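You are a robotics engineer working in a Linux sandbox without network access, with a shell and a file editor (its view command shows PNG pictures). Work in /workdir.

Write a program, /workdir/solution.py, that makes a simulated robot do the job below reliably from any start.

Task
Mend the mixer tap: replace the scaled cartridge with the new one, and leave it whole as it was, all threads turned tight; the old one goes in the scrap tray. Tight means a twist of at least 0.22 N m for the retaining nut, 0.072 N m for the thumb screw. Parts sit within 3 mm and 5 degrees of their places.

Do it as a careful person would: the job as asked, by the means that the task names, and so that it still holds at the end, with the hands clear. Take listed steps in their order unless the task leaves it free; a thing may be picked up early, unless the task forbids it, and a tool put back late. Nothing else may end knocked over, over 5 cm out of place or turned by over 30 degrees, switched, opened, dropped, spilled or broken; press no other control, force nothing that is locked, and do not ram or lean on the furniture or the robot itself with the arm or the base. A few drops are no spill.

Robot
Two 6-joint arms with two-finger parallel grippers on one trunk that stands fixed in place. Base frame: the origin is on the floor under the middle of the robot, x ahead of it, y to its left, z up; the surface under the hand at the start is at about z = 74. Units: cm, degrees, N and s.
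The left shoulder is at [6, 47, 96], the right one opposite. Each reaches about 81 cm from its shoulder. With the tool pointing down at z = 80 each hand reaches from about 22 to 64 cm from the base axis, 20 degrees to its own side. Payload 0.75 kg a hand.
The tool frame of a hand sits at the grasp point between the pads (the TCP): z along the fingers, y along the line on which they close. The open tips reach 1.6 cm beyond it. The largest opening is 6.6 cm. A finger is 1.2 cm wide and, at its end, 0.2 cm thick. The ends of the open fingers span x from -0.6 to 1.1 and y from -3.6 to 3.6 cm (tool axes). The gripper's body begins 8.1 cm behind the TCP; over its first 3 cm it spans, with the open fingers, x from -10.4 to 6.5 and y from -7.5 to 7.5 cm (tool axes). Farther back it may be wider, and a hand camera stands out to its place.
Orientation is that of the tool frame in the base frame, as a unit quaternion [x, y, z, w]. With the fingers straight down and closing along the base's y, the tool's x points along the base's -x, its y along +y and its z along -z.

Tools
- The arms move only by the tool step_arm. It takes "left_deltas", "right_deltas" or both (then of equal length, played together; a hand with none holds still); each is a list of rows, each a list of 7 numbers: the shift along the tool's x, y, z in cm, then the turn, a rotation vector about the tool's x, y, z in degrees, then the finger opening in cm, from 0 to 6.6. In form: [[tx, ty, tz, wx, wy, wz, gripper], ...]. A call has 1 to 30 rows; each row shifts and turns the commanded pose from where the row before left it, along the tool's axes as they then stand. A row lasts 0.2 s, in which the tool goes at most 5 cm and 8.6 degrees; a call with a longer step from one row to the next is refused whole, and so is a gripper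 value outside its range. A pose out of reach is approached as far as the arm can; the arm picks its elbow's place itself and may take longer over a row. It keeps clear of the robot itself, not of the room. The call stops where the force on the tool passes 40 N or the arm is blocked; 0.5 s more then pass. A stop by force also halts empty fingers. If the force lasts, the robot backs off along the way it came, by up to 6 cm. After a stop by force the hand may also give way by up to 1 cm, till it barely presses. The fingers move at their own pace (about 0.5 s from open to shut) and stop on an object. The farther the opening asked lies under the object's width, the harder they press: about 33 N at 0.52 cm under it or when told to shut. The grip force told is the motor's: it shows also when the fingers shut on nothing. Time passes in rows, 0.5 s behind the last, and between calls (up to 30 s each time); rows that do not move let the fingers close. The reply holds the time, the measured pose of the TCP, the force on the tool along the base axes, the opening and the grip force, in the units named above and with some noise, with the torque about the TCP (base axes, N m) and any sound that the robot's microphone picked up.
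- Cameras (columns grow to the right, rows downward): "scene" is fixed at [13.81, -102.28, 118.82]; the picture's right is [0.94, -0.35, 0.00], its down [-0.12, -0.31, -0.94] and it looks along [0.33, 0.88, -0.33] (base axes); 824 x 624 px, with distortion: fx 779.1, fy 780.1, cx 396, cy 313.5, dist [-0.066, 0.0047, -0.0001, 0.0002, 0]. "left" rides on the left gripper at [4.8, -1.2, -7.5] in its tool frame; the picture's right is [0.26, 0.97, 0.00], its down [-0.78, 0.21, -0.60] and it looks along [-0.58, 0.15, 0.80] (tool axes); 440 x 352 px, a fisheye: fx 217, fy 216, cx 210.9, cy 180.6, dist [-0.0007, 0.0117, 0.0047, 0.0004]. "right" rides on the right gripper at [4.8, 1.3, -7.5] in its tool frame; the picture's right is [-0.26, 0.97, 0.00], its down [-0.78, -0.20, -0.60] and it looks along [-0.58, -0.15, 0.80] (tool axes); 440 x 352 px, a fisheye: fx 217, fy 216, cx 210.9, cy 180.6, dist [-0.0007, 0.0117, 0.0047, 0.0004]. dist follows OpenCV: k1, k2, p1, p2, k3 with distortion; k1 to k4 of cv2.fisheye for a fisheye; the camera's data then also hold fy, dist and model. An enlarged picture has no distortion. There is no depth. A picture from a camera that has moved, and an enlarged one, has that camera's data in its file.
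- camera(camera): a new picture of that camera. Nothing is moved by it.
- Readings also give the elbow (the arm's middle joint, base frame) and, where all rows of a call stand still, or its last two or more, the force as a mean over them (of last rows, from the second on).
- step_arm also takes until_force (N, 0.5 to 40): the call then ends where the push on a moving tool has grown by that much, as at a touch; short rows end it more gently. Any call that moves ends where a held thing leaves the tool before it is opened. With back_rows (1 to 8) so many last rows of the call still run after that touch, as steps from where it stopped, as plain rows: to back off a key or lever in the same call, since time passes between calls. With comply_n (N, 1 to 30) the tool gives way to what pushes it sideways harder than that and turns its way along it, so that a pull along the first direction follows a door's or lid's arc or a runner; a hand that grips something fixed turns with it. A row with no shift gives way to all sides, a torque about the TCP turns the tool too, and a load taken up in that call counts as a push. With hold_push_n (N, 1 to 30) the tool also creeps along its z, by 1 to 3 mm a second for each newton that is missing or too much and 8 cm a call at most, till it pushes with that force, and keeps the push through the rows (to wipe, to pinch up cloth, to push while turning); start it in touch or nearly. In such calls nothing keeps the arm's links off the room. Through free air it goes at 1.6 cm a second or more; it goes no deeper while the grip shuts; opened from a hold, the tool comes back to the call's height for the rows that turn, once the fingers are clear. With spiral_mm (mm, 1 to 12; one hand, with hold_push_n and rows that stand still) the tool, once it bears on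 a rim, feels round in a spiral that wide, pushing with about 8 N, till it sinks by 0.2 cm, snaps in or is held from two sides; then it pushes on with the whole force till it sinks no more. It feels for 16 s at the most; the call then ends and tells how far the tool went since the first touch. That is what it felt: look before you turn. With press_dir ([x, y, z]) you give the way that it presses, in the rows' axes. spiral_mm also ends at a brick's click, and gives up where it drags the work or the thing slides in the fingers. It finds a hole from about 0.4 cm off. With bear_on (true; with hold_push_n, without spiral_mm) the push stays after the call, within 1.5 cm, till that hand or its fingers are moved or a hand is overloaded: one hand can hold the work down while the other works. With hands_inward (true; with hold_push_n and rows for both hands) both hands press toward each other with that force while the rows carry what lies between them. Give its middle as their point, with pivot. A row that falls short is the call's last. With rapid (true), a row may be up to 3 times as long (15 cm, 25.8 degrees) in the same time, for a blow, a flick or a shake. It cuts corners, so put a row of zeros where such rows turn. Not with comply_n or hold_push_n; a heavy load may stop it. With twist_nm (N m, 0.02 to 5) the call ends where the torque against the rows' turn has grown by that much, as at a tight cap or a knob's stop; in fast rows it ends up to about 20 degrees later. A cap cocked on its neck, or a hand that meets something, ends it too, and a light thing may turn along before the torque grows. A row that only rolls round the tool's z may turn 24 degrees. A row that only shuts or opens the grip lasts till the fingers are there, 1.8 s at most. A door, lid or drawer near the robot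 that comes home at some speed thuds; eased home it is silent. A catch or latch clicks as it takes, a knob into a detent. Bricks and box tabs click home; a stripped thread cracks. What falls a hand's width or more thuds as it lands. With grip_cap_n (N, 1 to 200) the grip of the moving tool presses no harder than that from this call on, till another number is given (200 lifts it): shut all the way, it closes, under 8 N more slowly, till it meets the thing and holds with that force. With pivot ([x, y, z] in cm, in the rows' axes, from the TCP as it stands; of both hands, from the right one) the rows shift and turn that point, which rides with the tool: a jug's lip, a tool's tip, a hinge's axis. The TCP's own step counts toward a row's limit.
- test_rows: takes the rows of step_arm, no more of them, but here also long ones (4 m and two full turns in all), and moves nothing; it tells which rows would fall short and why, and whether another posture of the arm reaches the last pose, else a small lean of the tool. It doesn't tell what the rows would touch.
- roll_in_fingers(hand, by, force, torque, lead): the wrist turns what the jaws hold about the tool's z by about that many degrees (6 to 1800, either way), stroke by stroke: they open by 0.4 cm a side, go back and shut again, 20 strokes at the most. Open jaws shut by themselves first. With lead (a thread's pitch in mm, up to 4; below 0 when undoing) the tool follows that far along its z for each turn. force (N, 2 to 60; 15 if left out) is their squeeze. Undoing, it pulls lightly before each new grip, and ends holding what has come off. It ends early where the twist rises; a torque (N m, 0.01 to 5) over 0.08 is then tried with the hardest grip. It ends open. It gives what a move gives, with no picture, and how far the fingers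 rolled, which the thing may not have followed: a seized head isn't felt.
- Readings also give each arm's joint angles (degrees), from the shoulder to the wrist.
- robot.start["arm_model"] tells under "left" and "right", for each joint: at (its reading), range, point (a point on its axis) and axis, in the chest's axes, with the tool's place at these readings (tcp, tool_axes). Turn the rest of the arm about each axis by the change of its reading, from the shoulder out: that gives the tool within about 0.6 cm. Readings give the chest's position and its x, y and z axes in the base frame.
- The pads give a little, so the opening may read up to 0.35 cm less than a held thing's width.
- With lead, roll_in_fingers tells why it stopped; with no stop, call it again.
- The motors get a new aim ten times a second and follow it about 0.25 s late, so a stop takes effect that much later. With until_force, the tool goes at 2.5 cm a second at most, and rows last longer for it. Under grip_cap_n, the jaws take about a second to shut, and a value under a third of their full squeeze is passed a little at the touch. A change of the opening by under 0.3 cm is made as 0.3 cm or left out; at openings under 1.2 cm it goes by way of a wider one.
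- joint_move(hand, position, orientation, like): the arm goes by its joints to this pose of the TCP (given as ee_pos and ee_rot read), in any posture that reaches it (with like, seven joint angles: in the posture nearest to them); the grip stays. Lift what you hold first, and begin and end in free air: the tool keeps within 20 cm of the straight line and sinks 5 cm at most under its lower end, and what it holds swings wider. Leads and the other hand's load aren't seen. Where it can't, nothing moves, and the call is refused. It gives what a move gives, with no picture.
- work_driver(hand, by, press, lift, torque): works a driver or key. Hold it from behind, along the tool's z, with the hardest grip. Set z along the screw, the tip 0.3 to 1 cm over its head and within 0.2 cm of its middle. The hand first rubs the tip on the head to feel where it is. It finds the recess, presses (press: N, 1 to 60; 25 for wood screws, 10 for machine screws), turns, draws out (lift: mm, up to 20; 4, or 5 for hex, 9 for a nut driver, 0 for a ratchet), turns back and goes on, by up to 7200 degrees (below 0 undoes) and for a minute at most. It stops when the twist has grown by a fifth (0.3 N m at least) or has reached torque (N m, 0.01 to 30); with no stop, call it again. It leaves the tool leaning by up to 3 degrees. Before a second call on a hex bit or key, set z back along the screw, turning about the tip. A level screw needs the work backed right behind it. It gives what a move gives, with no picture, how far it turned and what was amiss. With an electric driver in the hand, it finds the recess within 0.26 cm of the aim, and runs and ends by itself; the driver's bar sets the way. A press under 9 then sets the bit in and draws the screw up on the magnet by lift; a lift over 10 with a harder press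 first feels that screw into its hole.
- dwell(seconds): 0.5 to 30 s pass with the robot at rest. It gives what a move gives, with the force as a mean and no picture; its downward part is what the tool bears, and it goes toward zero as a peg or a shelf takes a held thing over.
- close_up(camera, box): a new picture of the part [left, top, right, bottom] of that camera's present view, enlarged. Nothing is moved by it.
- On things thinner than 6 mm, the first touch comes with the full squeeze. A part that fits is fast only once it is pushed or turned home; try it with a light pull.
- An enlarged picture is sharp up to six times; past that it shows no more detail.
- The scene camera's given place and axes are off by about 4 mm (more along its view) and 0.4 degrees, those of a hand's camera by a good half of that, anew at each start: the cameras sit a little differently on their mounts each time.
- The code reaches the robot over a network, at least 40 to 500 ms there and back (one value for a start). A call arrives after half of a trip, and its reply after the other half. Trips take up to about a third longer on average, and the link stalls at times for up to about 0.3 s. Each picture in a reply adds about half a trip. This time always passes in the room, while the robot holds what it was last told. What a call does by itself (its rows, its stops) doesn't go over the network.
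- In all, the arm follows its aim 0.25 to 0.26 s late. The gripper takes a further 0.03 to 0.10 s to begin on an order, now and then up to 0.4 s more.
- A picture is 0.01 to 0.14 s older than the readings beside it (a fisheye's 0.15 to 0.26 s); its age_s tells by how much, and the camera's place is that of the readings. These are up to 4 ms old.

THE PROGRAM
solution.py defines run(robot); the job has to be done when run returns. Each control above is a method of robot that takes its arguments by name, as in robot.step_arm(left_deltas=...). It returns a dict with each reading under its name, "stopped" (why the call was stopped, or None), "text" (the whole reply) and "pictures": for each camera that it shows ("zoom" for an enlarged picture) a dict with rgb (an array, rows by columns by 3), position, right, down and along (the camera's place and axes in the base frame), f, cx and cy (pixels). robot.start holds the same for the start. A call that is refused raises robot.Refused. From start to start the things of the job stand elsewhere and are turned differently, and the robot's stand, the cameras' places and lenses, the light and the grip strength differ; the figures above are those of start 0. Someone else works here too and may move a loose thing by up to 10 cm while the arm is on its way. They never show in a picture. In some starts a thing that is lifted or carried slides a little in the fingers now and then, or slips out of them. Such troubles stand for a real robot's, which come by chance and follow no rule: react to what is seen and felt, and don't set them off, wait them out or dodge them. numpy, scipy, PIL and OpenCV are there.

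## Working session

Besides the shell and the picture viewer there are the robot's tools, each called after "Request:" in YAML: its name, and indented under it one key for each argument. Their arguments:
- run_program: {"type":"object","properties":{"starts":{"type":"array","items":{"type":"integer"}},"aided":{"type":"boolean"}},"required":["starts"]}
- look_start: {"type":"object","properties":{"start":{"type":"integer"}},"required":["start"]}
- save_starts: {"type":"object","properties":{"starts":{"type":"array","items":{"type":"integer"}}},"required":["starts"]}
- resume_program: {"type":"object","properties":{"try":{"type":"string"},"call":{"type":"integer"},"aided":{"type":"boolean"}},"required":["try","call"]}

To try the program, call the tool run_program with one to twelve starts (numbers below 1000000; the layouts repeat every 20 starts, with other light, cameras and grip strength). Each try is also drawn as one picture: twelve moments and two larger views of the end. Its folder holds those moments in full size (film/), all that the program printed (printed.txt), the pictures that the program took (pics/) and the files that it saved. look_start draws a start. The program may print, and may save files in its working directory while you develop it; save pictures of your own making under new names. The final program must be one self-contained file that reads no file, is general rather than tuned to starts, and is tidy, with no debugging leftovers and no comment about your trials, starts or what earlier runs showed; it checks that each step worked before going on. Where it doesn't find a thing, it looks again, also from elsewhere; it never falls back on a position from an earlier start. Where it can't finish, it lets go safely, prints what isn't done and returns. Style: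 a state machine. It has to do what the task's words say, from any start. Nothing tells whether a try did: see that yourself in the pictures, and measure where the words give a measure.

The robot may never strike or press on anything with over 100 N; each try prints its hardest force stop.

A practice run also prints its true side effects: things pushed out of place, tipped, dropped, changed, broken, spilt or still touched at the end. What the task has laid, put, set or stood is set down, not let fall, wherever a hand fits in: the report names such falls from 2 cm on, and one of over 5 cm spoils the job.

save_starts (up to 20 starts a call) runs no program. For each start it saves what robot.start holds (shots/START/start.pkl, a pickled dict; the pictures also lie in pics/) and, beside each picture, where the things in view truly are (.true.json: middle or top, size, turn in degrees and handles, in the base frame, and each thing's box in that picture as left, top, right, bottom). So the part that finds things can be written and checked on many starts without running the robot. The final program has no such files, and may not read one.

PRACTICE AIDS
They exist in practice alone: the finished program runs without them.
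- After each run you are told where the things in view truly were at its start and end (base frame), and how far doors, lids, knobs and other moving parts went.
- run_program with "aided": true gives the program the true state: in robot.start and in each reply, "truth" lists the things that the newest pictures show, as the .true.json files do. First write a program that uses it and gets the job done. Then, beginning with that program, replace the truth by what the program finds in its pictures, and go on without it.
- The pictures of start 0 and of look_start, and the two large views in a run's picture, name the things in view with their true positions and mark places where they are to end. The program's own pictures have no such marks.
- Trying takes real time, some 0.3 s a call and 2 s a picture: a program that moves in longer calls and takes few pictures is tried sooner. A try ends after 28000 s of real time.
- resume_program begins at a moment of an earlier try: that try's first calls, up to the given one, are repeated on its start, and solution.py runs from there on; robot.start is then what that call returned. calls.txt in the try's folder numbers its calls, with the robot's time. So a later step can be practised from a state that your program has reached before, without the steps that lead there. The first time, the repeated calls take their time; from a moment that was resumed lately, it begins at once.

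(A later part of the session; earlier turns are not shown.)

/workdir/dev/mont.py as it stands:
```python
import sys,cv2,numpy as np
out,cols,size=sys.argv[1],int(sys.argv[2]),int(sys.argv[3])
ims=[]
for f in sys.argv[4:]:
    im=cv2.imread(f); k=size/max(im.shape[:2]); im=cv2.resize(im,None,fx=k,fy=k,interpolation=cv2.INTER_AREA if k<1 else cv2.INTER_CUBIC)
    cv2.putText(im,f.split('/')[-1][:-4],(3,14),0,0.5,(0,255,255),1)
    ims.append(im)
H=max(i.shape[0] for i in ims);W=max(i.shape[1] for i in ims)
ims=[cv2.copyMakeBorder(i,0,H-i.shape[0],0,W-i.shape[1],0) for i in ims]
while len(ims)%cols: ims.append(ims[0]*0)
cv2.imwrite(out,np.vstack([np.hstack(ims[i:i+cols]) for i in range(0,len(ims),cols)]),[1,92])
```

Request:
run_program:
  starts: [100,60,61,62,63,64,65,66,67,68,69,70]
  aided: true

```text
start 100: the program ran to its end; ended at 382 s after 242 calls; force stops 0; side effects: none; picture: runs/030_start100/film.png
truly, at the start (base frame, cm): mixer body middle [39.0, -11.0, 80.7], turned -146.0 degrees; new cartridge middle [55.5, -55.8, 77.7], turned -88.0 degrees; mixer lever middle [38.2, -9.8, 90.7], turned -146.0 degrees; dome shroud middle [40.0, -12.6, 87.8], turned -146.0 degrees; screw cover middle [40.0, -12.6, 92.2], turned -146.0 degrees; scrap top [42.9, 16.4, 74.4], turned -79.0 degrees; scrap tray middle [42.9, 16.4, 75.5], turned -79.0 degrees; brown parts tray middle [47.2, -48.1, 74.8], turned -88.0 degrees
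truly, at the end (base frame, cm): mixer body middle [39.0, -11.0, 80.7], turned -147.0 degrees; new cartridge middle [55.6, -55.8, 77.7], turned -88.0 degrees; mixer lever middle [48.6, -44.8, 75.9], turned -179.0 degrees; retaining nut middle [41.1, -46.7, 75.2], turned 122.0 degrees; dome shroud middle [42.9, -54.3, 75.7], turned -179.0 degrees; thumb screw middle [55.4, -39.4, 75.6], turned 84.0 degrees; screw cover middle [42.3, -42.2, 75.1], turned -180.0 degrees; scaled cartridge middle [40.0, -12.7, 87.7], turned -146.0 degrees; scrap top [42.9, 16.4, 74.4], turned -79.0 degrees; brown parts tray middle [47.2, -48.2, 74.8], turned -88.0 degrees; scrap tray middle [42.9, 16.4, 75.5], turned -79.0 degrees
end 242 ['old']

start 60: the program ran to its end; ended at 435 s after 274 calls; force stops 0; side effects: none; picture: runs/030_start60/film.png
truly, at the start (base frame, cm): mixer body middle [39.0, -11.0, 80.7], turned -146.0 degrees; new cartridge middle [55.5, -55.8, 77.7], turned -88.0 degrees; mixer lever middle [38.2, -9.8, 90.7], turned -146.0 degrees; dome shroud middle [40.0, -12.6, 87.8], turned -146.0 degrees; screw cover middle [40.0, -12.6, 92.2], turned -146.0 degrees; scrap top [42.9, 16.4, 74.4], turned -79.0 degrees; scrap tray middle [42.9, 16.4, 75.5], turned -79.0 degrees
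truly, at the end (base frame, cm): mixer body middle [39.0, -11.0, 80.7], turned -146.0 degrees; new cartridge middle [55.6, -55.8, 77.7], turned -88.0 degrees; mixer lever middle [47.0, -44.8, 75.9], turned -180.0 degrees; retaining nut middle [40.0, -12.6, 87.3], turned -146.0 degrees; dome shroud middle [42.6, -54.4, 75.7], turned -180.0 degrees; thumb screw middle [55.6, -39.3, 75.6], turned 82.0 degrees; screw cover middle [42.6, -42.2, 75.1], turned -166.0 degrees; scaled cartridge middle [40.0, -12.6, 87.7], turned -146.0 degrees; scrap top [42.9, 16.4, 74.4], turned -79.0 degrees; brown parts tray middle [47.4, -48.1, 74.8], turned -88.0 degrees; scrap tray middle [42.9, 16.4, 75.5], turned -79.0 degrees
take_off: the cover left the fingers
take_off: the screw left the fingers
take_off: the lever left the fingers
take_off: the dome left the fingers
end 274 ['old', 'nut']

start 61: the program ran to its end; ended at 821 s after 364 calls; force stops 0; side effects: none; picture: runs/030_start61/film.png
truly, at the start (base frame, cm): mixer body middle [40.0, -13.9, 80.7], turned -102.0 degrees; new cartridge middle [49.6, -63.2, 77.7], turned -85.0 degrees; mixer lever middle [38.6, -13.6, 90.7], turned -102.0 degrees; dome shroud middle [41.9, -14.3, 87.8], turned -102.0 degrees; screw cover middle [41.9, -14.3, 92.2], turned -102.0 degrees; scrap top [35.3, 8.7, 74.4], turned -87.0 degrees; scrap tray middle [35.3, 8.7, 75.5], turned -87.0 degrees; tap leaflet middle [67.6, -28.2, 87.3], turned -92.0 degrees; brown parts tray middle [41.0, -55.9, 74.8], turned -85.0 degrees
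truly, at the end (base frame, cm): mixer body middle [40.0, -13.9, 80.7], turned -102.0 degrees; new cartridge middle [49.6, -63.2, 77.7], turned -85.0 degrees; mixer lever middle [38.6, -13.6, 90.5], turned -102.0 degrees; dome shroud middle [41.9, -14.3, 87.8], turned -102.0 degrees; thumb screw middle [45.2, -22.5, 75.4], turned -10.0 degrees; screw cover middle [40.2, -49.9, 75.1], turned 178.0 degrees; scrap top [35.3, 8.7, 74.4], turned -87.0 degrees; brown parts tray middle [41.0, -55.9, 74.8], turned -85.0 degrees; scrap tray middle [35.3, 8.7, 75.5], turned -87.0 degrees; tap leaflet middle [67.6, -28.2, 87.3], turned -92.0 degrees
put_aside: the screw left the fingers
retrieve: the screw was not made out
retrieve: the screw was not made out
retrieve: the screw was not made out
retrieve: the screw was not made out
retrieve: the screw was not made out
retrieve: the screw was not made out
retrieve: the screw was not made out
retrieve: the screw was not made out
retrieve: the screw was not made out
retrieve: the screw was not made out
retrieve: the screw was not made out
retrieve: the screw was not made out
Not done: the old cartridge is not in the scrap tray; not fitted: new, nut, dome, lever, screw, cover
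end 364 ['old', 'nut', 'dome', 'lever']

start 62: the program ran to its end; ended at 762 s after 517 calls; force stops 0; side effects: none; picture: runs/030_start62/film.png
truly, at the start (base frame, cm): mixer body middle [37.7, 0.2, 80.7], turned -95.0 degrees; new cartridge middle [48.0, -47.1, 77.7], turned -105.0 degrees; mixer lever middle [36.3, 0.3, 90.7], turned -95.0 degrees; dome shroud middle [39.6, 0.0, 87.8], turned -95.0 degrees; screw cover middle [39.6, 0.0, 92.2], turned -95.0 degrees; scrap top [39.2, 26.3, 74.4], turned -111.0 degrees; scrap tray middle [39.2, 26.3, 75.5], turned -111.0 degrees
truly, at the end (base frame, cm): mixer body middle [38.1, -0.2, 80.7], turned -99.0 degrees; new cartridge middle [48.2, -47.2, 77.7], turned -105.0 degrees; mixer lever middle [36.7, 0.0, 90.5], turned -99.0 degrees; dome shroud middle [40.0, -0.5, 87.8], turned -99.0 degrees; thumb screw middle [52.9, -31.5, 75.6], turned 103.0 degrees; screw cover middle [39.9, -30.7, 75.1], turned 180.0 degrees; scrap top [39.2, 26.3, 74.4], turned -111.0 degrees; brown parts tray middle [42.5, -37.5, 74.8], turned -105.0 degrees; scrap tray middle [39.2, 26.3, 75.5], turned -111.0 degrees; tap leaflet middle [73.8, -4.5, 87.3], turned -86.0 degrees; yellow t-shirt middle [93.3, -45.5, 77.6], its own corners (two of the hem, then the upper outer ends) [[85.4, -46.0, 74.5], [92.6, -45.2, 74.5], [98.3, -55.4, 74.5], [87.8, -37.9, 74.5]], the middle of its top edge [101.7, -47.8, 74.9], 21% lying open; powder drawer middle [36.0, 38.6, 62.7], turned -90.0 degrees; small washing tub middle [93.0, -46.5, 78.5], turned -90.0 degrees
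put_aside: the screw left the fingers
put_aside: the screw does not go on
put_aside: the screw does not go on
end 517 ['old', 'nut', 'dome', 'lever']

start 63: the program ran to its end; ended at 318 s after 161 calls; force stops 0; side effects: none; picture: runs/030_start63/film.png
truly, at the start (base frame, cm): mixer body middle [41.6, -12.6, 80.7], turned -159.0 degrees; new cartridge middle [53.4, -53.6, 77.7], turned -87.0 degrees; mixer lever middle [41.1, -11.3, 90.7], turned -159.0 degrees; dome shroud middle [42.3, -14.4, 87.8], turned -159.0 degrees; screw cover middle [42.3, -14.4, 92.2], turned -159.0 degrees; scrap top [45.0, 18.3, 74.4], turned -62.0 degrees; scrap tray middle [45.0, 18.3, 75.5], turned -62.0 degrees; brown parts tray middle [44.9, -46.1, 74.8], turned -87.0 degrees
truly, at the end (base frame, cm): mixer body middle [41.6, -12.6, 80.7], turned -159.0 degrees; new cartridge middle [53.4, -53.6, 77.7], turned -87.0 degrees; mixer lever middle [41.1, -11.2, 90.6], turned -159.0 degrees; dome shroud middle [42.3, -14.4, 87.8], turned -159.0 degrees; thumb screw middle [53.2, -37.0, 76.5], turned 150.0 degrees; screw cover middle [44.4, -31.5, 74.7], turned -174.0 degrees; scrap top [45.0, 18.3, 74.4], turned -62.0 degrees; brown parts tray middle [44.9, -46.1, 74.8], turned -87.0 degrees; tap leaflet middle [78.1, -17.5, 87.3], turned -103.0 degrees; scrap tray middle [45.0, 18.3, 75.5], turned -62.0 degrees
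put_aside: the cover left the fingers
put_aside: the screw left the fingers
end 161 ['old', 'nut', 'dome', 'lever']

start 64: the program ran to its end; ended at 334 s after 184 calls; force stops 0; side effects: none; picture: runs/030_start64/film.png
truly, at the start (base frame, cm): mixer body middle [37.9, -12.7, 80.7], turned -132.0 degrees; new cartridge middle [44.9, -57.7, 77.7], turned -94.0 degrees; mixer lever middle [36.9, -11.8, 90.7], turned -132.0 degrees; dome shroud middle [39.4, -14.0, 87.8], turned -132.0 degrees; screw cover middle [39.4, -14.0, 92.2], turned -132.0 degrees; scrap top [35.8, 18.0, 74.4], turned -105.0 degrees; scrap tray middle [35.8, 18.0, 75.5], turned -105.0 degrees
truly, at the end (base frame, cm): mixer body middle [37.9, -12.7, 80.7], turned -132.0 degrees; new cartridge middle [45.3, -57.7, 77.7], turned -95.0 degrees; mixer lever middle [36.8, -11.8, 90.6], turned -132.0 degrees; dome shroud middle [39.4, -14.0, 87.8], turned -132.0 degrees; thumb screw middle [47.1, -41.3, 75.6], turned 63.0 degrees; screw cover middle [37.1, -42.8, 75.1], turned 179.0 degrees; scrap top [35.8, 18.0, 74.4], turned -105.0 degrees; brown parts tray middle [38.0, -49.0, 74.8], turned -95.0 degrees; scrap tray middle [35.8, 18.0, 75.5], turned -105.0 degrees; tap leaflet middle [69.2, -10.4, 87.3], turned -79.0 degrees; yellow t-shirt middle [88.3, -55.6, 77.6], its own corners (two of the hem, then the upper outer ends) [[80.4, -56.0, 74.5], [87.6, -55.2, 74.5], [93.2, -65.4, 74.5], [82.8, -47.9, 74.5]], the middle of its top edge [96.7, -57.9, 74.9], 21% lying open; small washing tub middle [88.0, -56.5, 78.5], turned -90.0 degrees
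put_aside: the screw left the fingers
end 184 ['old', 'nut', 'dome', 'lever']

start 65: the program ran to its end; ended at 262 s after 152 calls; force stops 0; side effects: none; picture: runs/030_start65/film.png
truly, at the start (base frame, cm): mixer body middle [42.7, -7.4, 80.7], turned -175.0 degrees; new cartridge middle [44.7, -59.0, 77.7], turned -100.0 degrees; mixer lever middle [42.5, -6.0, 90.7], turned -175.0 degrees; dome shroud middle [42.9, -9.4, 87.8], turned -175.0 degrees; screw cover middle [42.9, -9.4, 92.2], turned -175.0 degrees; scrap top [36.2, 16.2, 74.4], turned -87.0 degrees; scrap tray middle [36.2, 16.2, 75.5], turned -87.0 degrees; tap leaflet middle [66.3, -18.2, 87.3], turned -94.0 degrees
truly, at the end (base frame, cm): mixer body middle [42.7, -7.4, 80.7], turned -175.0 degrees; new cartridge middle [44.9, -59.0, 77.7], turned -101.0 degrees; mixer lever middle [41.0, -19.4, 75.5], turned -179.0 degrees; dome shroud middle [42.9, -9.4, 87.8], turned -175.0 degrees; thumb screw middle [48.5, -42.8, 75.6], turned 55.0 degrees; screw cover middle [36.6, -43.3, 75.1], turned 179.0 degrees; scaled cartridge middle [42.9, -9.4, 87.7], turned -175.0 degrees; scrap top [36.2, 16.2, 74.4], turned -87.0 degrees; tap leaflet middle [66.3, -18.2, 87.3], turned -94.0 degrees; scrap tray middle [36.2, 16.2, 75.5], turned -87.0 degrees; brown parts tray middle [38.5, -49.6, 74.8], turned -101.0 degrees
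put_aside: the lever left the fingers
end 152 ['old', 'nut', 'dome']

start 66: the program ran to its end; ended at 767 s after 334 calls; force stops 1, the hardest at 40 N; side effects: none; picture: runs/030_start66/film.png
truly, at the start (base frame, cm): mixer body middle [37.5, -9.4, 80.7], turned -142.0 degrees; new cartridge middle [44.3, -52.3, 77.7], turned -107.0 degrees; mixer lever middle [36.7, -8.3, 90.7], turned -142.0 degrees; dome shroud middle [38.7, -10.9, 87.8], turned -142.0 degrees; screw cover middle [38.7, -10.9, 92.2], turned -142.0 degrees; scrap top [34.4, 20.6, 74.4], turned -94.0 degrees; scrap tray middle [34.4, 20.6, 75.5], turned -94.0 degrees; brown parts tray middle [38.9, -42.3, 74.8], turned -107.0 degrees; tap leaflet middle [68.3, -14.9, 87.3], turned -89.0 degrees
truly, at the end (base frame, cm): mixer body middle [37.5, -9.4, 80.7], turned -142.0 degrees; new cartridge middle [44.4, -52.3, 77.7], turned -107.0 degrees; mixer lever middle [38.6, -23.8, 75.3], turned -159.0 degrees; dome shroud middle [38.7, -10.9, 87.8], turned -142.0 degrees; thumb screw middle [49.7, -36.6, 75.6], turned 85.0 degrees; screw cover middle [36.4, -35.2, 75.1], turned 179.0 degrees; scaled cartridge middle [38.7, -10.9, 87.7], turned -142.0 degrees; scrap top [34.4, 20.6, 74.4], turned -94.0 degrees; brown parts tray middle [39.1, -42.3, 74.8], turned -107.0 degrees; tap leaflet middle [71.6, -14.2, 87.3], turned -83.0 degrees; scrap tray middle [34.4, 20.6, 75.5], turned -94.0 degrees
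put_aside: the lever left the fingers
stand_up: the lever on end is not where it was
stand_up: the lever on end is not where it was
retrieve: the lever was not made out
stand_up: the right arm was stopped: stopped in row 20 (right hand): the force on the tool passed its limit at 40 N (the readings are from after the stop); the commanded pose is now the measured one
stand_up: the lever on end is not where it was
stand_up: the lever on end is not where it was
end 334 ['old', 'nut', 'dome']

start 67: the program ran to its end; ended at 253 s after 155 calls; force stops 0; side effects: none; picture: runs/030_start67/film.png
truly, at the start (base frame, cm): mixer body middle [44.1, -7.9, 80.7], turned -153.0 degrees; new cartridge middle [43.8, -47.0, 77.7], turned -98.0 degrees; mixer lever middle [43.4, -6.7, 90.7], turned -153.0 degrees; dome shroud middle [44.9, -9.7, 87.8], turned -153.0 degrees; screw cover middle [44.9, -9.7, 92.2], turned -153.0 degrees; scrap top [36.3, 25.1, 74.4], turned -100.0 degrees; brown parts tray middle [37.1, -37.9, 74.8], turned -98.0 degrees; scrap tray middle [36.3, 25.1, 75.5], turned -100.0 degrees
truly, at the end (base frame, cm): mixer body middle [44.1, -7.9, 80.7], turned -153.0 degrees; new cartridge middle [43.9, -47.0, 77.7], turned -98.0 degrees; mixer lever middle [31.7, -18.5, 75.5], turned 180.0 degrees; dome shroud middle [44.9, -9.7, 87.8], turned -153.0 degrees; thumb screw middle [46.8, -30.7, 75.6], turned 78.0 degrees; screw cover middle [38.1, -32.2, 75.1], turned 180.0 degrees; scaled cartridge middle [44.9, -9.7, 87.7], turned -153.0 degrees; scrap top [36.3, 25.1, 74.4], turned -100.0 degrees; brown parts tray middle [37.1, -37.9, 74.8], turned -98.0 degrees; scrap tray middle [36.3, 25.1, 75.5], turned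 -100.0 degrees; tap leaflet middle [71.9, -3.6, 87.3], turned -84.0 degrees
put_aside: the lever left the fingers
end 155 ['old', 'nut', 'dome']

start 68: the program ran to its end; ended at 110 s after 45 calls; force stops 0; side effects: none; picture: runs/030_start68/film.png
truly, at the start (base frame, cm): mixer body middle [37.8, -6.8, 80.7], turned -124.0 degrees; new cartridge middle [50.3, -53.6, 77.7], turned -86.0 degrees; mixer lever middle [36.6, -6.0, 90.7], turned -124.0 degrees; dome shroud middle [39.4, -7.9, 87.8], turned -124.0 degrees; screw cover middle [39.4, -7.9, 92.2], turned -124.0 degrees; scrap top [35.2, 20.2, 74.4], turned -80.0 degrees; scrap tray middle [35.2, 20.2, 75.5], turned -80.0 degrees; brown parts tray middle [41.8, -46.1, 74.8], turned -86.0 degrees
truly, at the end (base frame, cm): mixer body middle [37.8, -6.8, 80.7], turned -124.0 degrees; new cartridge middle [45.1, -31.1, 77.3], turned -62.0 degrees; mixer lever middle [36.6, -6.0, 90.7], turned -124.0 degrees; dome shroud middle [39.4, -7.9, 87.8], turned -124.0 degrees; screw cover middle [39.4, -7.9, 92.2], turned -124.0 degrees; scrap top [35.2, 20.2, 74.4], turned -80.0 degrees; brown parts tray middle [41.8, -46.1, 74.8], turned -86.0 degrees; tap leaflet middle [71.8, -13.1, 87.3], turned -80.0 degrees; scrap tray middle [35.2, 20.2, 75.5], turned -80.0 degrees
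the new left the fingers
end 45 ['old', 'nut', 'dome', 'lever', 'screw', 'cover']

start 69: the program ran to its end; ended at 212 s after 78 calls; force stops 0; side effects: none; picture: runs/030_start69/film.png
truly, at the start (base frame, cm): mixer body middle [37.3, -11.9, 80.7], turned -160.0 degrees; new cartridge middle [51.8, -50.9, 77.7], turned -91.0 degrees; mixer lever middle [36.9, -10.6, 90.7], turned -160.0 degrees; dome shroud middle [38.0, -13.7, 87.8], turned -160.0 degrees; screw cover middle [38.0, -13.7, 92.2], turned -160.0 degrees; scrap top [38.2, 26.3, 74.4], turned -73.0 degrees; scrap tray middle [38.2, 26.3, 75.5], turned -73.0 degrees
truly, at the end (base frame, cm): mixer body middle [37.3, -11.9, 80.7], turned -160.0 degrees; new cartridge middle [43.7, -46.4, 77.7], turned 29.0 degrees; mixer lever middle [36.9, -10.6, 90.7], turned -160.0 degrees; dome shroud middle [38.0, -13.7, 87.8], turned -160.0 degrees; screw cover middle [38.0, -13.7, 92.2], turned -160.0 degrees; scrap top [38.2, 26.3, 74.4], turned -73.0 degrees; brown parts tray middle [43.9, -42.8, 74.8], turned -91.0 degrees; scrap tray middle [38.2, 26.3, 75.5], turned -73.0 degrees
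the new left the fingers
put_aside: the new left the fingers
end 78 ['old', 'nut', 'dome', 'lever', 'screw', 'cover']

start 70: the program ran to its end; ended at 121 s after 47 calls; force stops 0; side effects: none; picture: runs/030_start70/film.png
truly, at the start (base frame, cm): mixer body middle [35.1, -4.1, 80.7], turned -118.0 degrees; new cartridge middle [52.6, -51.1, 77.7], turned -93.0 degrees; mixer lever middle [33.9, -3.5, 90.7], turned -118.0 degrees; dome shroud middle [36.8, -5.1, 87.8], turned -118.0 degrees; screw cover middle [36.8, -5.1, 92.2], turned -118.0 degrees; scrap top [40.2, 20.1, 74.4], turned -75.0 degrees; scrap tray middle [40.2, 20.1, 75.5], turned -75.0 degrees
truly, at the end (base frame, cm): mixer body middle [35.1, -4.1, 80.7], turned -118.0 degrees; new cartridge middle [48.4, -39.4, 77.7], turned -79.0 degrees; mixer lever middle [33.9, -3.5, 90.7], turned -118.0 degrees; dome shroud middle [36.8, -5.1, 87.8], turned -118.0 degrees; screw cover middle [36.8, -5.1, 92.2], turned -118.0 degrees; scrap top [40.2, 20.1, 74.4], turned -75.0 degrees; brown parts tray middle [45.0, -42.7, 74.8], turned -93.0 degrees; scrap tray middle [40.2, 20.1, 75.5], turned -75.0 degrees; tap leaflet middle [76.8, -10.8, 87.3], turned -75.0 degrees
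the new left the fingers
end 47 ['old', 'nut', 'dome', 'lever', 'screw', 'cover']
```

```bash
cd /workdir/runs; cat /workdir/dev/sel.sh; for s in 100 60 63 64 69; do echo "=== $s"; grep -h "DROP\|!! SET\|STATE\|identify\|choose_grip\|regard\|free_place\|find_seated" 030_start$s/log.txt | cut -c1-200 | awk '/DROP|SETB/{p=1} p' | head -40; done
```

```text
sel () 
{ 
    awk -v a=$2 -v b=$3 '{n=substr($1,2)+0} n>=a&&n<=b' $1 | cut -c1-${4:-220}
}
=== 100
=== 60
[36 79s] ** DROP ('cover', 'take_off', 'lift', 1, 0.3) p[ 41.29 -12.2   95.54] F[ 5.9  5.3 -1.2] Tz 0.01 q6 92.7 w 0.0 21.7 dropped on purpose 
[36 79s] !! SETBACK the cover left the fingers | truth {'mixer body': ([39.0, -11.0, 80.7], -146.0, 0), 'new cartridge': ([55.5, -55.8, 77.7], -88.0, 0), 'mixer lever': ([38.2, -9.8, 90.7], -146.0, 0)
[36 79s] == STATE recover ['old', 'nut', 'dome', 'lever', 'screw'] 118 MB 16:29:02
[41 85s] == STATE resume ['old', 'nut', 'dome', 'lever', 'screw'] 118 MB 16:29:08
[41 85s] == STATE retrieve ['old', 'nut', 'dome', 'lever', 'screw'] 118 MB 16:29:08
[42 87s] find_seated cover tap 17.5
[48 98s] == STATE resume ['old', 'nut', 'dome', 'lever', 'screw', 'cover'] 118 MB 16:29:26
[48 98s] == STATE take_off ['old', 'nut', 'dome', 'lever', 'screw', 'cover'] 118 MB 16:29:26
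[48 98s]   choose_grip right cover -57.39 -> (np.float64(-57.39033383084231), 0) wt -102 room 0.4
[51 102s]   choose_grip right cover -57.39 -> (np.float64(-57.39033383084231), 0) wt -102 room 0.5
[60 113s] == STATE resume ['old', 'nut', 'dome', 'lever', 'screw'] 118 MB 16:29:52
[60 113s] == STATE put_aside ['old', 'nut', 'dome', 'lever', 'screw'] 118 MB 16:29:53
[63 118s]   free_place right cover -90 <function Cell.put_in.<locals>.<lambda> at 0x7faef983ba60> -> (array([ 43.79, -41.8 ,  74.4 ]), -90)
[76 136s] == STATE resume ['old', 'nut', 'dome', 'lever', 'screw'] 118 MB 16:30:32
[76 136s] == STATE take_off ['old', 'nut', 'dome', 'lever', 'screw'] 118 MB 16:30:32
[76 136s]   choose_grip right screw -109.41 -> (np.float64(-109.41499487437596), 0) wt -154 room 0.4
[79 141s]   choose_grip right screw -109.41 -> (np.float64(-109.41499487437596), 0) wt -154 room 0.4
[122 208s] ** DROP ('screw', 'take_off', 'lift', 1, 0.2) p[ 41.26 -11.99  95.49] F[ 4.1  4.  -2. ] Tz 0.03 q6 -161.7 w 0.0 21.2 dropped on purpose 
[122 208s] !! SETBACK the screw left the fingers | truth {'mixer body': ([39.0, -11.0, 80.7], -146.0, 0), 'new cartridge': ([55.5, -55.8, 77.7], -88.0, 0), 'mixer lever': ([38.2, -9.8, 90.6], -147.0, 
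[122 208s] == STATE recover ['old', 'nut', 'dome', 'lever'] 118 MB 16:32:16
[126 214s] == STATE resume ['old', 'nut', 'dome', 'lever'] 118 MB 16:32:21
[126 214s] == STATE retrieve ['old', 'nut', 'dome', 'lever'] 118 MB 16:32:21
[127 215s] find_seated screw tap 17.5
[133 226s] == STATE resume ['old', 'nut', 'dome', 'lever', 'screw'] 118 MB 16:32:37
[133 226s] == STATE take_off ['old', 'nut', 'dome', 'lever', 'screw'] 118 MB 16:32:37
[133 226s]   choose_grip right screw -109.38 -> (np.float64(-109.38417905297892), 0) wt -154 room 0.7
[136 231s]   choose_grip right screw -109.38 -> (np.float64(-109.38417905297892), 0) wt -154 room 0.7
[146 246s] == STATE resume ['old', 'nut', 'dome', 'lever'] 118 MB 16:33:05
[146 246s] == STATE put_aside ['old', 'nut', 'dome', 'lever'] 118 MB 16:33:05
[146 246s]   free_place right screw -90 -> (array([ 56.83, -38.97,  76.7 ]), -90)
[171 281s] == STATE resume ['old', 'nut', 'dome', 'lever'] 118 MB 16:33:54
[171 281s] == STATE take_off ['old', 'nut', 'dome', 'lever'] 118 MB 16:33:54
[171 281s]   choose_grip right lever -56.9 -> (np.float64(-55.25834618175614), 0) wt -100 room 0.9
[174 286s]   choose_grip right lever -56.9 -> (np.float64(-55.31832934227083), 0) wt -100 room 0.9
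[185 302s] ** DROP ('lever', 'take_off', 'lift', 1, 0.5) p[ 41.06 -12.11  93.9 ] F[ 2.6  2.3 -2.6] Tz -0.01 q6 103.1 w 0.0 22.5 dropped on purpose 
[185 302s] !! SETBACK the lever left the fingers | truth {'mixer body': ([39.0, -11.0, 80.7], -146.0, 0), 'new cartridge': ([55.6, -55.8, 77.7], -88.0, 0), 'mixer lever': ([38.2, -9.8, 90.5], -147.0, 
[185 302s] == STATE recover ['old', 'nut', 'dome'] 118 MB 16:34:18
[189 307s] == STATE resume ['old', 'nut', 'dome'] 118 MB 16:34:23
[189 307s] == STATE retrieve ['old', 'nut', 'dome'] 118 MB 16:34:23
[190 309s] find_seated lever tap 15.2
=== 63
[41 96s] ** DROP ('cover', 'put_aside', 'travel', 1, 0.3) p[ 43.35 -30.77  95.78] F[6.2 4.1 0.2] Tz -0.04 q6 105.9 w 0.0 25.1 dropped on purpose 
[41 96s] !! SETBACK the cover left the fingers | truth {'mixer body': ([41.6, -12.6, 80.7], -159.0, 0), 'new cartridge': ([53.4, -53.6, 77.7], -87.0, 0), 'mixer lever': ([41.1, -11.3, 90.7], -159.0, 0
[41 96s] == STATE recover ['old', 'nut', 'dome', 'lever', 'screw'] 117 MB 16:30:16
[45 103s] == STATE resume ['old', 'nut', 'dome', 'lever', 'screw'] 117 MB 16:30:22
[45 103s] == STATE retrieve ['old', 'nut', 'dome', 'lever', 'screw'] 117 MB 16:30:22
[46 104s] find_seated cover tap 17.5
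[49 111s] identify right cover
[51 115s]   identify right cover -> cover [ 44.02 -30.75  74.  ] -156.75667535965604 {'centre': [44.4, -31.5, 74.7], 'yaw': -174.0, 'tilt': 0}
[52 117s] == STATE resume ['old', 'nut', 'dome', 'lever', 'screw'] 120 MB 16:30:39
[52 117s] == STATE take_off ['old', 'nut', 'dome', 'lever', 'screw'] 120 MB 16:30:39
[52 117s]   choose_grip right screw -110.84 -> (np.float64(-110.83638048465946), 0) wt -154 room 0.3
[55 123s]   choose_grip right screw -110.84 -> (np.float64(-110.83638048465946), 0) wt -154 room 0.4
[103 208s] == STATE resume ['old', 'nut', 'dome', 'lever'] 120 MB 16:32:41
[103 208s] == STATE put_aside ['old', 'nut', 'dome', 'lever'] 120 MB 16:32:41
[103 208s]   free_place right screw -90 -> (array([ 52.43, -36.15,  76.7 ]), -90)
[105 218s] ** DROP ('screw', 'put_aside', 'travel', 1, 0.9) p[ 47.48 -27.75  96.54] F[ 7.1  4.3 -1.4] Tz 0.05 q6 -18.4 w 0.0 23.8 dropped on purpose 
[105 218s] !! SETBACK the screw left the fingers | truth {'mixer body': ([41.6, -12.6, 80.7], -159.0, 0), 'new cartridge': ([53.4, -53.6, 77.7], -87.0, 0), 'mixer lever': ([41.1, -11.2, 90.6], -159.0,
[105 218s] == STATE recover ['old', 'nut', 'dome', 'lever'] 120 MB 16:32:50
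[111 227s] == STATE resume ['old', 'nut', 'dome', 'lever'] 120 MB 16:32:57
[111 227s] == STATE retrieve ['old', 'nut', 'dome', 'lever'] 120 MB 16:32:57
[112 229s] find_seated screw tap 17.5
[112 229s] find_seated screw holder 1.3
[115 233s] identify right screw on its tip
[119 248s]   identify right screw on its tip -> screw on its tip [ 51.89 -24.88  73.85] -154.31765682435454 {'centre': [52.6, -25.7, 74.9], 'yaw': -5.0, 'tilt': 180}
[120 256s] == STATE resume ['old', 'nut', 'dome', 'lever'] 123 MB 16:33:54
[120 256s] == STATE stand_up ['old', 'nut', 'dome', 'lever'] 123 MB 16:33:55
[120 256s]   choose_grip right screw on its tip -244.32 -> (np.float64(-244.31765682435454), 0) wt 90 room 1.0
[122 261s]   choose_grip right screw on its tip -244.32 -> (np.float64(-245.86332957860623), 0) wt 88 room 1.1
[133 275s] regard_as right screw on its tip screw
[133 275s] == STATE put_aside ['old', 'nut', 'dome', 'lever'] 123 MB 16:34:18
[133 275s]   free_place right screw -90 -> (array([ 52.28, -36.5 ,  76.7 ]), -90)
[161 318s] == STATE resume ['old', 'nut', 'dome', 'lever'] 123 MB 16:35:08
[161 318s] == STATE take_off ['old', 'nut', 'dome', 'lever'] 123 MB 16:35:08
=== 64
[101 173s] ** DROP ('screw', 'put_aside', 'travel', 1, 0.2) p[ 39.08 -17.28  96.42] F[ 3.8  3.5 -0.7] Tz 0.02 q6 -122.1 w 0.0 24.7 dropped on purpose 
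[101 173s] !! SETBACK the screw left the fingers | truth {'mixer body': ([37.9, -12.7, 80.7], -132.0, 0), 'new cartridge': ([44.9, -57.7, 77.7], -94.0, 0), 'mixer lever': ([36.8, -11.8, 90.6], -132.0,
[101 173s] == STATE recover ['old', 'nut', 'dome', 'lever'] 117 MB 16:31:30
[105 179s] == STATE resume ['old', 'nut', 'dome', 'lever'] 117 MB 16:31:36
[105 179s] == STATE retrieve ['old', 'nut', 'dome', 'lever'] 117 MB 16:31:36
[106 180s] find_seated screw tap 17.5
[109 184s] find_seated screw holder 1.3
[112 189s] identify right screw on its side
[116 209s]   identify right screw on its side -> screw on its side [ 34.39 -25.25  74.09] -5.502618288407114 {'centre': [35.5, -26.8, 74.8], 'yaw': 175.0, 'tilt': 90}
[117 220s] == STATE resume ['old', 'nut', 'dome', 'lever'] 121 MB 16:32:45
[117 220s] == STATE stand_up ['old', 'nut', 'dome', 'lever'] 121 MB 16:32:45
[117 220s]   choose_grip right screw on its side -95.5 -> (np.float64(-95.50261828840712), 0) wt -133 room 1.6
[119 225s]   choose_grip right screw on its side -95.5 -> (np.float64(-95.79073351666933), 0) wt -133 room 1.6
[128 235s] == STATE put_aside ['old', 'nut', 'dome', 'lever'] 121 MB 16:33:02
[131 239s]   free_place right screw on its side -90 <function Cell.put_in.<locals>.<lambda> at 0x7fb213b31b20> -> (array([ 31.06, -44.55,  74.4 ]), np.float64(108.18042004860513))
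[142 268s] identify right screw on its side
[146 281s]   identify right screw on its side -> screw on its side [ 31.03 -44.28  74.62] -160.61987092458787 {'centre': [31.8, -44.8, 75.2], 'yaw': 18.0, 'tilt': 90}
[146 281s] == STATE resume ['old', 'nut', 'dome', 'lever'] 121 MB 16:34:26
[146 281s] == STATE stand_up ['old', 'nut', 'dome', 'lever'] 121 MB 16:34:26
[146 281s]   choose_grip right screw on its side -250.62 -> (np.float64(-250.61987092458787), 48) wt 105 room 2.0
[148 293s]   choose_grip right screw on its side -250.62 -> (np.float64(-251.03623275357515), 48) wt 104 room 2.0
[162 307s] regard_as right screw on its side screw
[162 307s] == STATE put_aside ['old', 'nut', 'dome', 'lever'] 121 MB 16:34:53
[162 307s]   free_place right screw -90 -> (array([ 45.71, -39.99,  76.7 ]), np.float64(90.04225487208159))
[184 333s] == STATE resume ['old', 'nut', 'dome', 'lever'] 121 MB 16:35:31
[184 333s] == STATE take_off ['old', 'nut', 'dome', 'lever'] 121 MB 16:35:31
=== 69
[39 111s] ** DROP ('new', 'early', 'travel', 1, 0.75) p[ 40.28 -20.85 102.88] F[-4.4 -3.4 -3.6] Tz -0.01 q6 1.8 w 0.0 22.4 dropped on purpose 
[39 111s] !! SETBACK the new left the fingers | truth {'mixer body': ([37.3, -11.9, 80.7], -160.0, 0), 'new cartridge': ([45.9, -28.4, 76.1], -158.0, 83), 'mixer lever': ([36.9, -10.6, 90.7], -160.0, 
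[39 111s] == STATE recover ['old', 'nut', 'dome', 'lever', 'screw', 'cover'] 118 MB 16:31:32
[41 114s] == STATE resume ['old', 'nut', 'dome', 'lever', 'screw', 'cover'] 118 MB 16:31:34
[41 114s] == STATE retrieve ['old', 'nut', 'dome', 'lever', 'screw', 'cover'] 118 MB 16:31:34
[45 119s] identify right new on its side
[47 128s]   identify right new on its side -> new on its side [ 46.64 -31.55  74.06] -161.16180993950013 {'centre': [45.9, -28.4, 76.1], 'yaw': -158.0, 'tilt': 83}
[48 135s] == STATE resume ['old', 'nut', 'dome', 'lever', 'screw', 'cover'] 118 MB 16:32:04
[48 135s] == STATE stand_up ['old', 'nut', 'dome', 'lever', 'screw', 'cover'] 118 MB 16:32:04
[48 135s]   choose_grip right new on its side -251.16 -> (np.float64(-251.16180993950013), 48) wt 89 room -0.1
[51 144s]   choose_grip right new on its side -251.16 -> (np.float64(-251.4689627542817), 48) wt 89 room -0.1
[62 162s] regard_as right new on its side new
[62 162s] == STATE put_aside ['old', 'nut', 'dome', 'lever', 'screw', 'cover'] 118 MB 16:32:33
[64 176s] !! SETBACK the new left the fingers | truth {'mixer body': ([37.3, -11.9, 80.7], -160.0, 0), 'new cartridge': ([43.7, -46.4, 77.7], 29.0, 0), 'mixer lever': ([36.9, -10.6, 90.7], -160.0, 0),
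[64 176s] == STATE recover ['old', 'nut', 'dome', 'lever', 'screw', 'cover'] 118 MB 16:32:49
[71 187s] == STATE resume ['old', 'nut', 'dome', 'lever', 'screw', 'cover'] 118 MB 16:32:58
[71 187s] == STATE retrieve ['old', 'nut', 'dome', 'lever', 'screw', 'cover'] 118 MB 16:32:58
[75 196s] identify right new
[77 204s]   identify right new -> new [ 43.51 -48.23  74.4 ] -151.83982892883088 {'centre': [43.7, -46.4, 77.7], 'yaw': 29.0, 'tilt': 0}
[78 212s] == STATE resume ['old', 'nut', 'dome', 'lever', 'screw', 'cover'] 119 MB 16:33:43
[78 212s] == STATE take_off ['old', 'nut', 'dome', 'lever', 'screw', 'cover'] 119 MB 16:33:43
```

```bash
cd /workdir/runs; . ../dev/sel.sh; sel 030_start69/log.txt 45 66 230; sed -n '60,66p' 030_start69/calls_log.txt | cut -c1-300; cd 030_start69; python3 /workdir/dev/mont.py /tmp/m.jpg 4 440 045*.jpg 047*.jpg 050*.jpg 051*.jpg 053*.jpg 062*.jpg 075*.jpg 077*.jpg; ls 0[4-7]*.jpg
```

```text
[45 119s]    fit new on its side FAIL n 127 share 0.29 0.34 sur 3.7 [  0.61  -0.13   0.07   0.41   0.4  -20.28]
[45 119s]    fit new on its side OK n 107 share 0.70 0.68 sur 4.3 [-0.52  0.62 -0.3  11.31 -0.37  7.69]
[45 119s]    fit new on its side OK n 148 share 0.51 0.51 sur 5.4 [  0.95   0.31   0.5   10.04   0.84 -16.76]
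[45 119s]    fit new on its side FAIL n 143 share 0.41 0.40 sur 1.6 [-0.39 -0.29  0.27 -0.21 -0.34  4.74]
[45 119s]    fit new FAIL n 305 share 0.10 0.13 sur 0.7 [-0.15  0.42  0.01  0.07  0.03 -0.11]
[45 119s]    fit new FAIL n 323 share 0.12 0.11 sur 0.4 [-0.21 -0.05  0.   -0.02  0.01  0.26]
[45 119s]    fit new FAIL n 322 share 0.22 0.21 sur 3.1 [ 1.52  0.95  0.01 -0.06  0.27  0.63]
[45 119s]    fit new FAIL n 304 share 0.10 0.09 sur 2.4 [-0.91 -1.07 -0.01  0.03 -0.03 -0.65]
[45 119s] identify right new on its side
[47 128s]    fit new on its side OK n 164 share 0.63 0.64 sur 5.1 [  1.28   0.31   0.15   2.02   1.04 -21.68]
[47 128s]    fit new on its side FAIL n 161 share 0.36 0.28 sur 5.5 [  1.25   0.43   0.54  -3.12   1.02 -21.64]
[47 128s]    fit new on its side FAIL n 160 share 0.45 0.49 sur 5.5 [-1.45  0.71 -0.    1.52 -0.95 28.17]
[47 128s]    fit new on its side FAIL n 159 share 0.49 0.49 sur 4.0 [-0.62 -1.59 -0.36  5.5  -0.5   8.01]
[47 128s]    fit new FAIL n 330 share 0.17 0.16 sur 0.5 [ 0.15 -0.17 -0.01  0.01 -0.03  1.05]
[47 128s]    fit new FAIL n 330 share 0.25 0.25 sur 2.4 [-0.31 -1.42 -0.    0.06  0.02  0.57]
[47 128s]    fit new FAIL n 328 share 0.20 0.21 sur 2.3 [ 1.26  0.55 -0.02  0.    0.02 -1.71]
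[47 128s]    fit new FAIL n 322 share 0.22 0.21 sur 3.8 [-2.16 -0.58  0.    0.04 -0.01  2.56]
[47 128s]   identify right new on its side -> new on its side [ 46.64 -31.55  74.06] -161.16180993950013 {'centre': [45.9, -28.4, 76.1], 'yaw': -158.0, 'tilt': 83}
[48 135s] == STATE resume ['old', 'nut', 'dome', 'lever', 'screw', 'cover'] 118 MB 16:32:04
[48 135s] == STATE stand_up ['old', 'nut', 'dome', 'lever', 'screw', 'cover'] 118 MB 16:32:04
[48 135s] approach right new on its side -251.16
[48 135s]   choose_grip right new on its side -251.16 -> (np.float64(-251.16180993950013), 48) wt 89 room -0.1
[51 144s]    fit new on its side OK n 153 share 0.67 0.69 sur 2.8 [ 0.08 -0.01  0.36  3.74  0.5  -1.8 ]
[51 144s]    truth new on its side [45.9, -28.4, 76.1] [73.2, 79.0] yaw -158.0 tilt 83 | belief [ 46.48 -31.72  74.12] yaw -161 tilt 2.8
[51 144s]   choose_grip right new on its side -251.16 -> (np.float64(-251.4689627542817), 48) wt 89 room -0.1
[53 148s]    fit new on its side OK n 143 share 0.91 0.91 sur 4.2 [-0.01  0.2   0.25  2.69 -0.47 -0.07]
[53 148s]    truth new on its side [45.9, -28.4, 76.1] [73.2, 79.0] yaw -158.0 tilt 83 | belief [ 46.59 -31.64  74.17] yaw -161 tilt 3.5
[55 152s]   settle 1.6 -> True [-0.06  0.04 -0.09  0.49  0.39  0.18] elbow 95
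[56 154s]   close_on right new on its side -> p[ 46.75 -32.21  76.61] F[-4.  -0.5  3. ] Tz 0.03 q6 -135.0 w 2.27 30.3  
[60 159s]   creep 0.5 15 -> True p[ 46.73 -32.18  77.15] F[ 7.4  0.3 -5.8] Tz 0.05 q6 -134.5 w 2.27 31.2  
[62 162s]    fit new on its side OK n 70 share 0.96 sur 2.0 [ 0.01  0.17  0.06  1.31 -0.75 -0.02]
[62 162s]    truth new on its side [45.9, -28.5, 77.8] [74.9, 80.7] yaw -158.0 tilt 82 | belief [ 46.71 -31.76  76.02] yaw -162 tilt 5.1
[62 162s]   lift right new on its side 1.2 -> [ 1.44 -0.01  1.99] [-0.79  0.01 -0.62]
[62 162s] regard_as right new on its side new
[62 162s] == STATE put_aside ['old', 'nut', 'dome', 'lever', 'screw', 'cover'] 118 MB 16:32:33
[64 176s]   ** right p[ 43.82 -45.28  92.32] F[0.1 0.9 0.8] Tz -0.02 q6 92.3 w 0.0 23.7 stopped in row 21 (right hand): the held thing left the tool; the commanded pose is now the measured one heard: thud
[64 176s] !! SETBACK the new left the fingers | truth {'mixer body': ([37.3, -11.9, 80.7], -160.0, 0), 'new cartridge': ([43.7, -46.4, 77.7], 29.0, 0), 'mixer lever': ([36.9, -10.6, 90.7], -160.0, 0), 'dome shroud': ([38.0, -13.7,
[64 176s] == STATE recover ['old', 'nut', 'dome', 'lever', 'screw', 'cover'] 118 MB 16:32:49
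60 159.4 step_arm {'right_deltas': (2, [-0.15, 0.0, -0.14, 0.12, 0.03, -0.12], 0.0)} -> [47.55, -30.49, 78.17] [7.4, 0.3, -5.8] [0.05, 0.02, 0.05] 2.27 31.2 
61 161.5 step_arm {'right_deltas': (5, [-0.91, 0.11, -0.8, -0.34, -0.06, 0.09], 0.0)} -> [47.49, -30.6, 79.39] [7.1, 0.6, -7.2] [-0.07, -0.14, -0.17] 2.27 31.4 
62 161.5 close_up {'camera': 'right', 'box': [167, 109, 272, 214]} -> 
63 170.2 step_arm {'right_deltas': (30, [-11.32, -0.81, -13.03, -5.04, 45.84, 86.36], 0.0)} -> [45.43, -35.86, 100.03] [7.7, 1.6, 0.6] [-0.08, -0.04, 0.03] 2.27 31.2 
64 176.1 step_arm {'right_deltas': (21, [-3.68, -5.88, 7.87, -3.06, 0.49, 109.75], 0.0)} -> [43.89, -43.29, 92.52] [0.1, 0.9, 0.8] [-0.05, 0.09, -0.02] 0.0 23.7 ['heard: thud', 'stopped in row 21 (right hand): the held thing left the tool; the commanded pose is now the measured one']
65 177.7 step_arm {'right_deltas': (1, [0.0, 0.0, 0.0, 0.0, 0.0, 0.0], 1.6)} -> [43.89, -43.34, 92.52] [-0.8, -0.1, -1.1] [0.03, -0.07, -0.02] 1.6 0.1 
66 179.1 step_arm {'right_deltas': (2, [0.02, -0.06, -0.52, -0.73, 0.07, -0.03], 1.6)} -> [43.89, -43.34, 92.53] [5.3, -0.2, -1.9] [-0.03, -0.13, 0.03] 1.6 0.1 
045_new on its side.jpg
047_new on its side.jpg
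051_new on its side.jpg
053_new on its side.jpg
062_new on its side.jpg
075_new on its side.jpg
077_new on its side.jpg[ WARN:0@0.027] global loadsave.cpp:275 findDecoder imread_('050*.jpg'): can't open/read file: check file path/integrity
Traceback (most recent call last):
  File "/workdir/dev/mont.py", line 5, in <module>
    im=cv2.imread(f); k=size/max(im.shape[:2]); im=cv2.resize(im,None,fx=k,fy=k,interpolation=cv2.INTER_AREA if k<1 else cv2.INTER_CUBIC)
                                 ^^^^^^^^
AttributeError: 'NoneType' object has no attribute 'shape'
```

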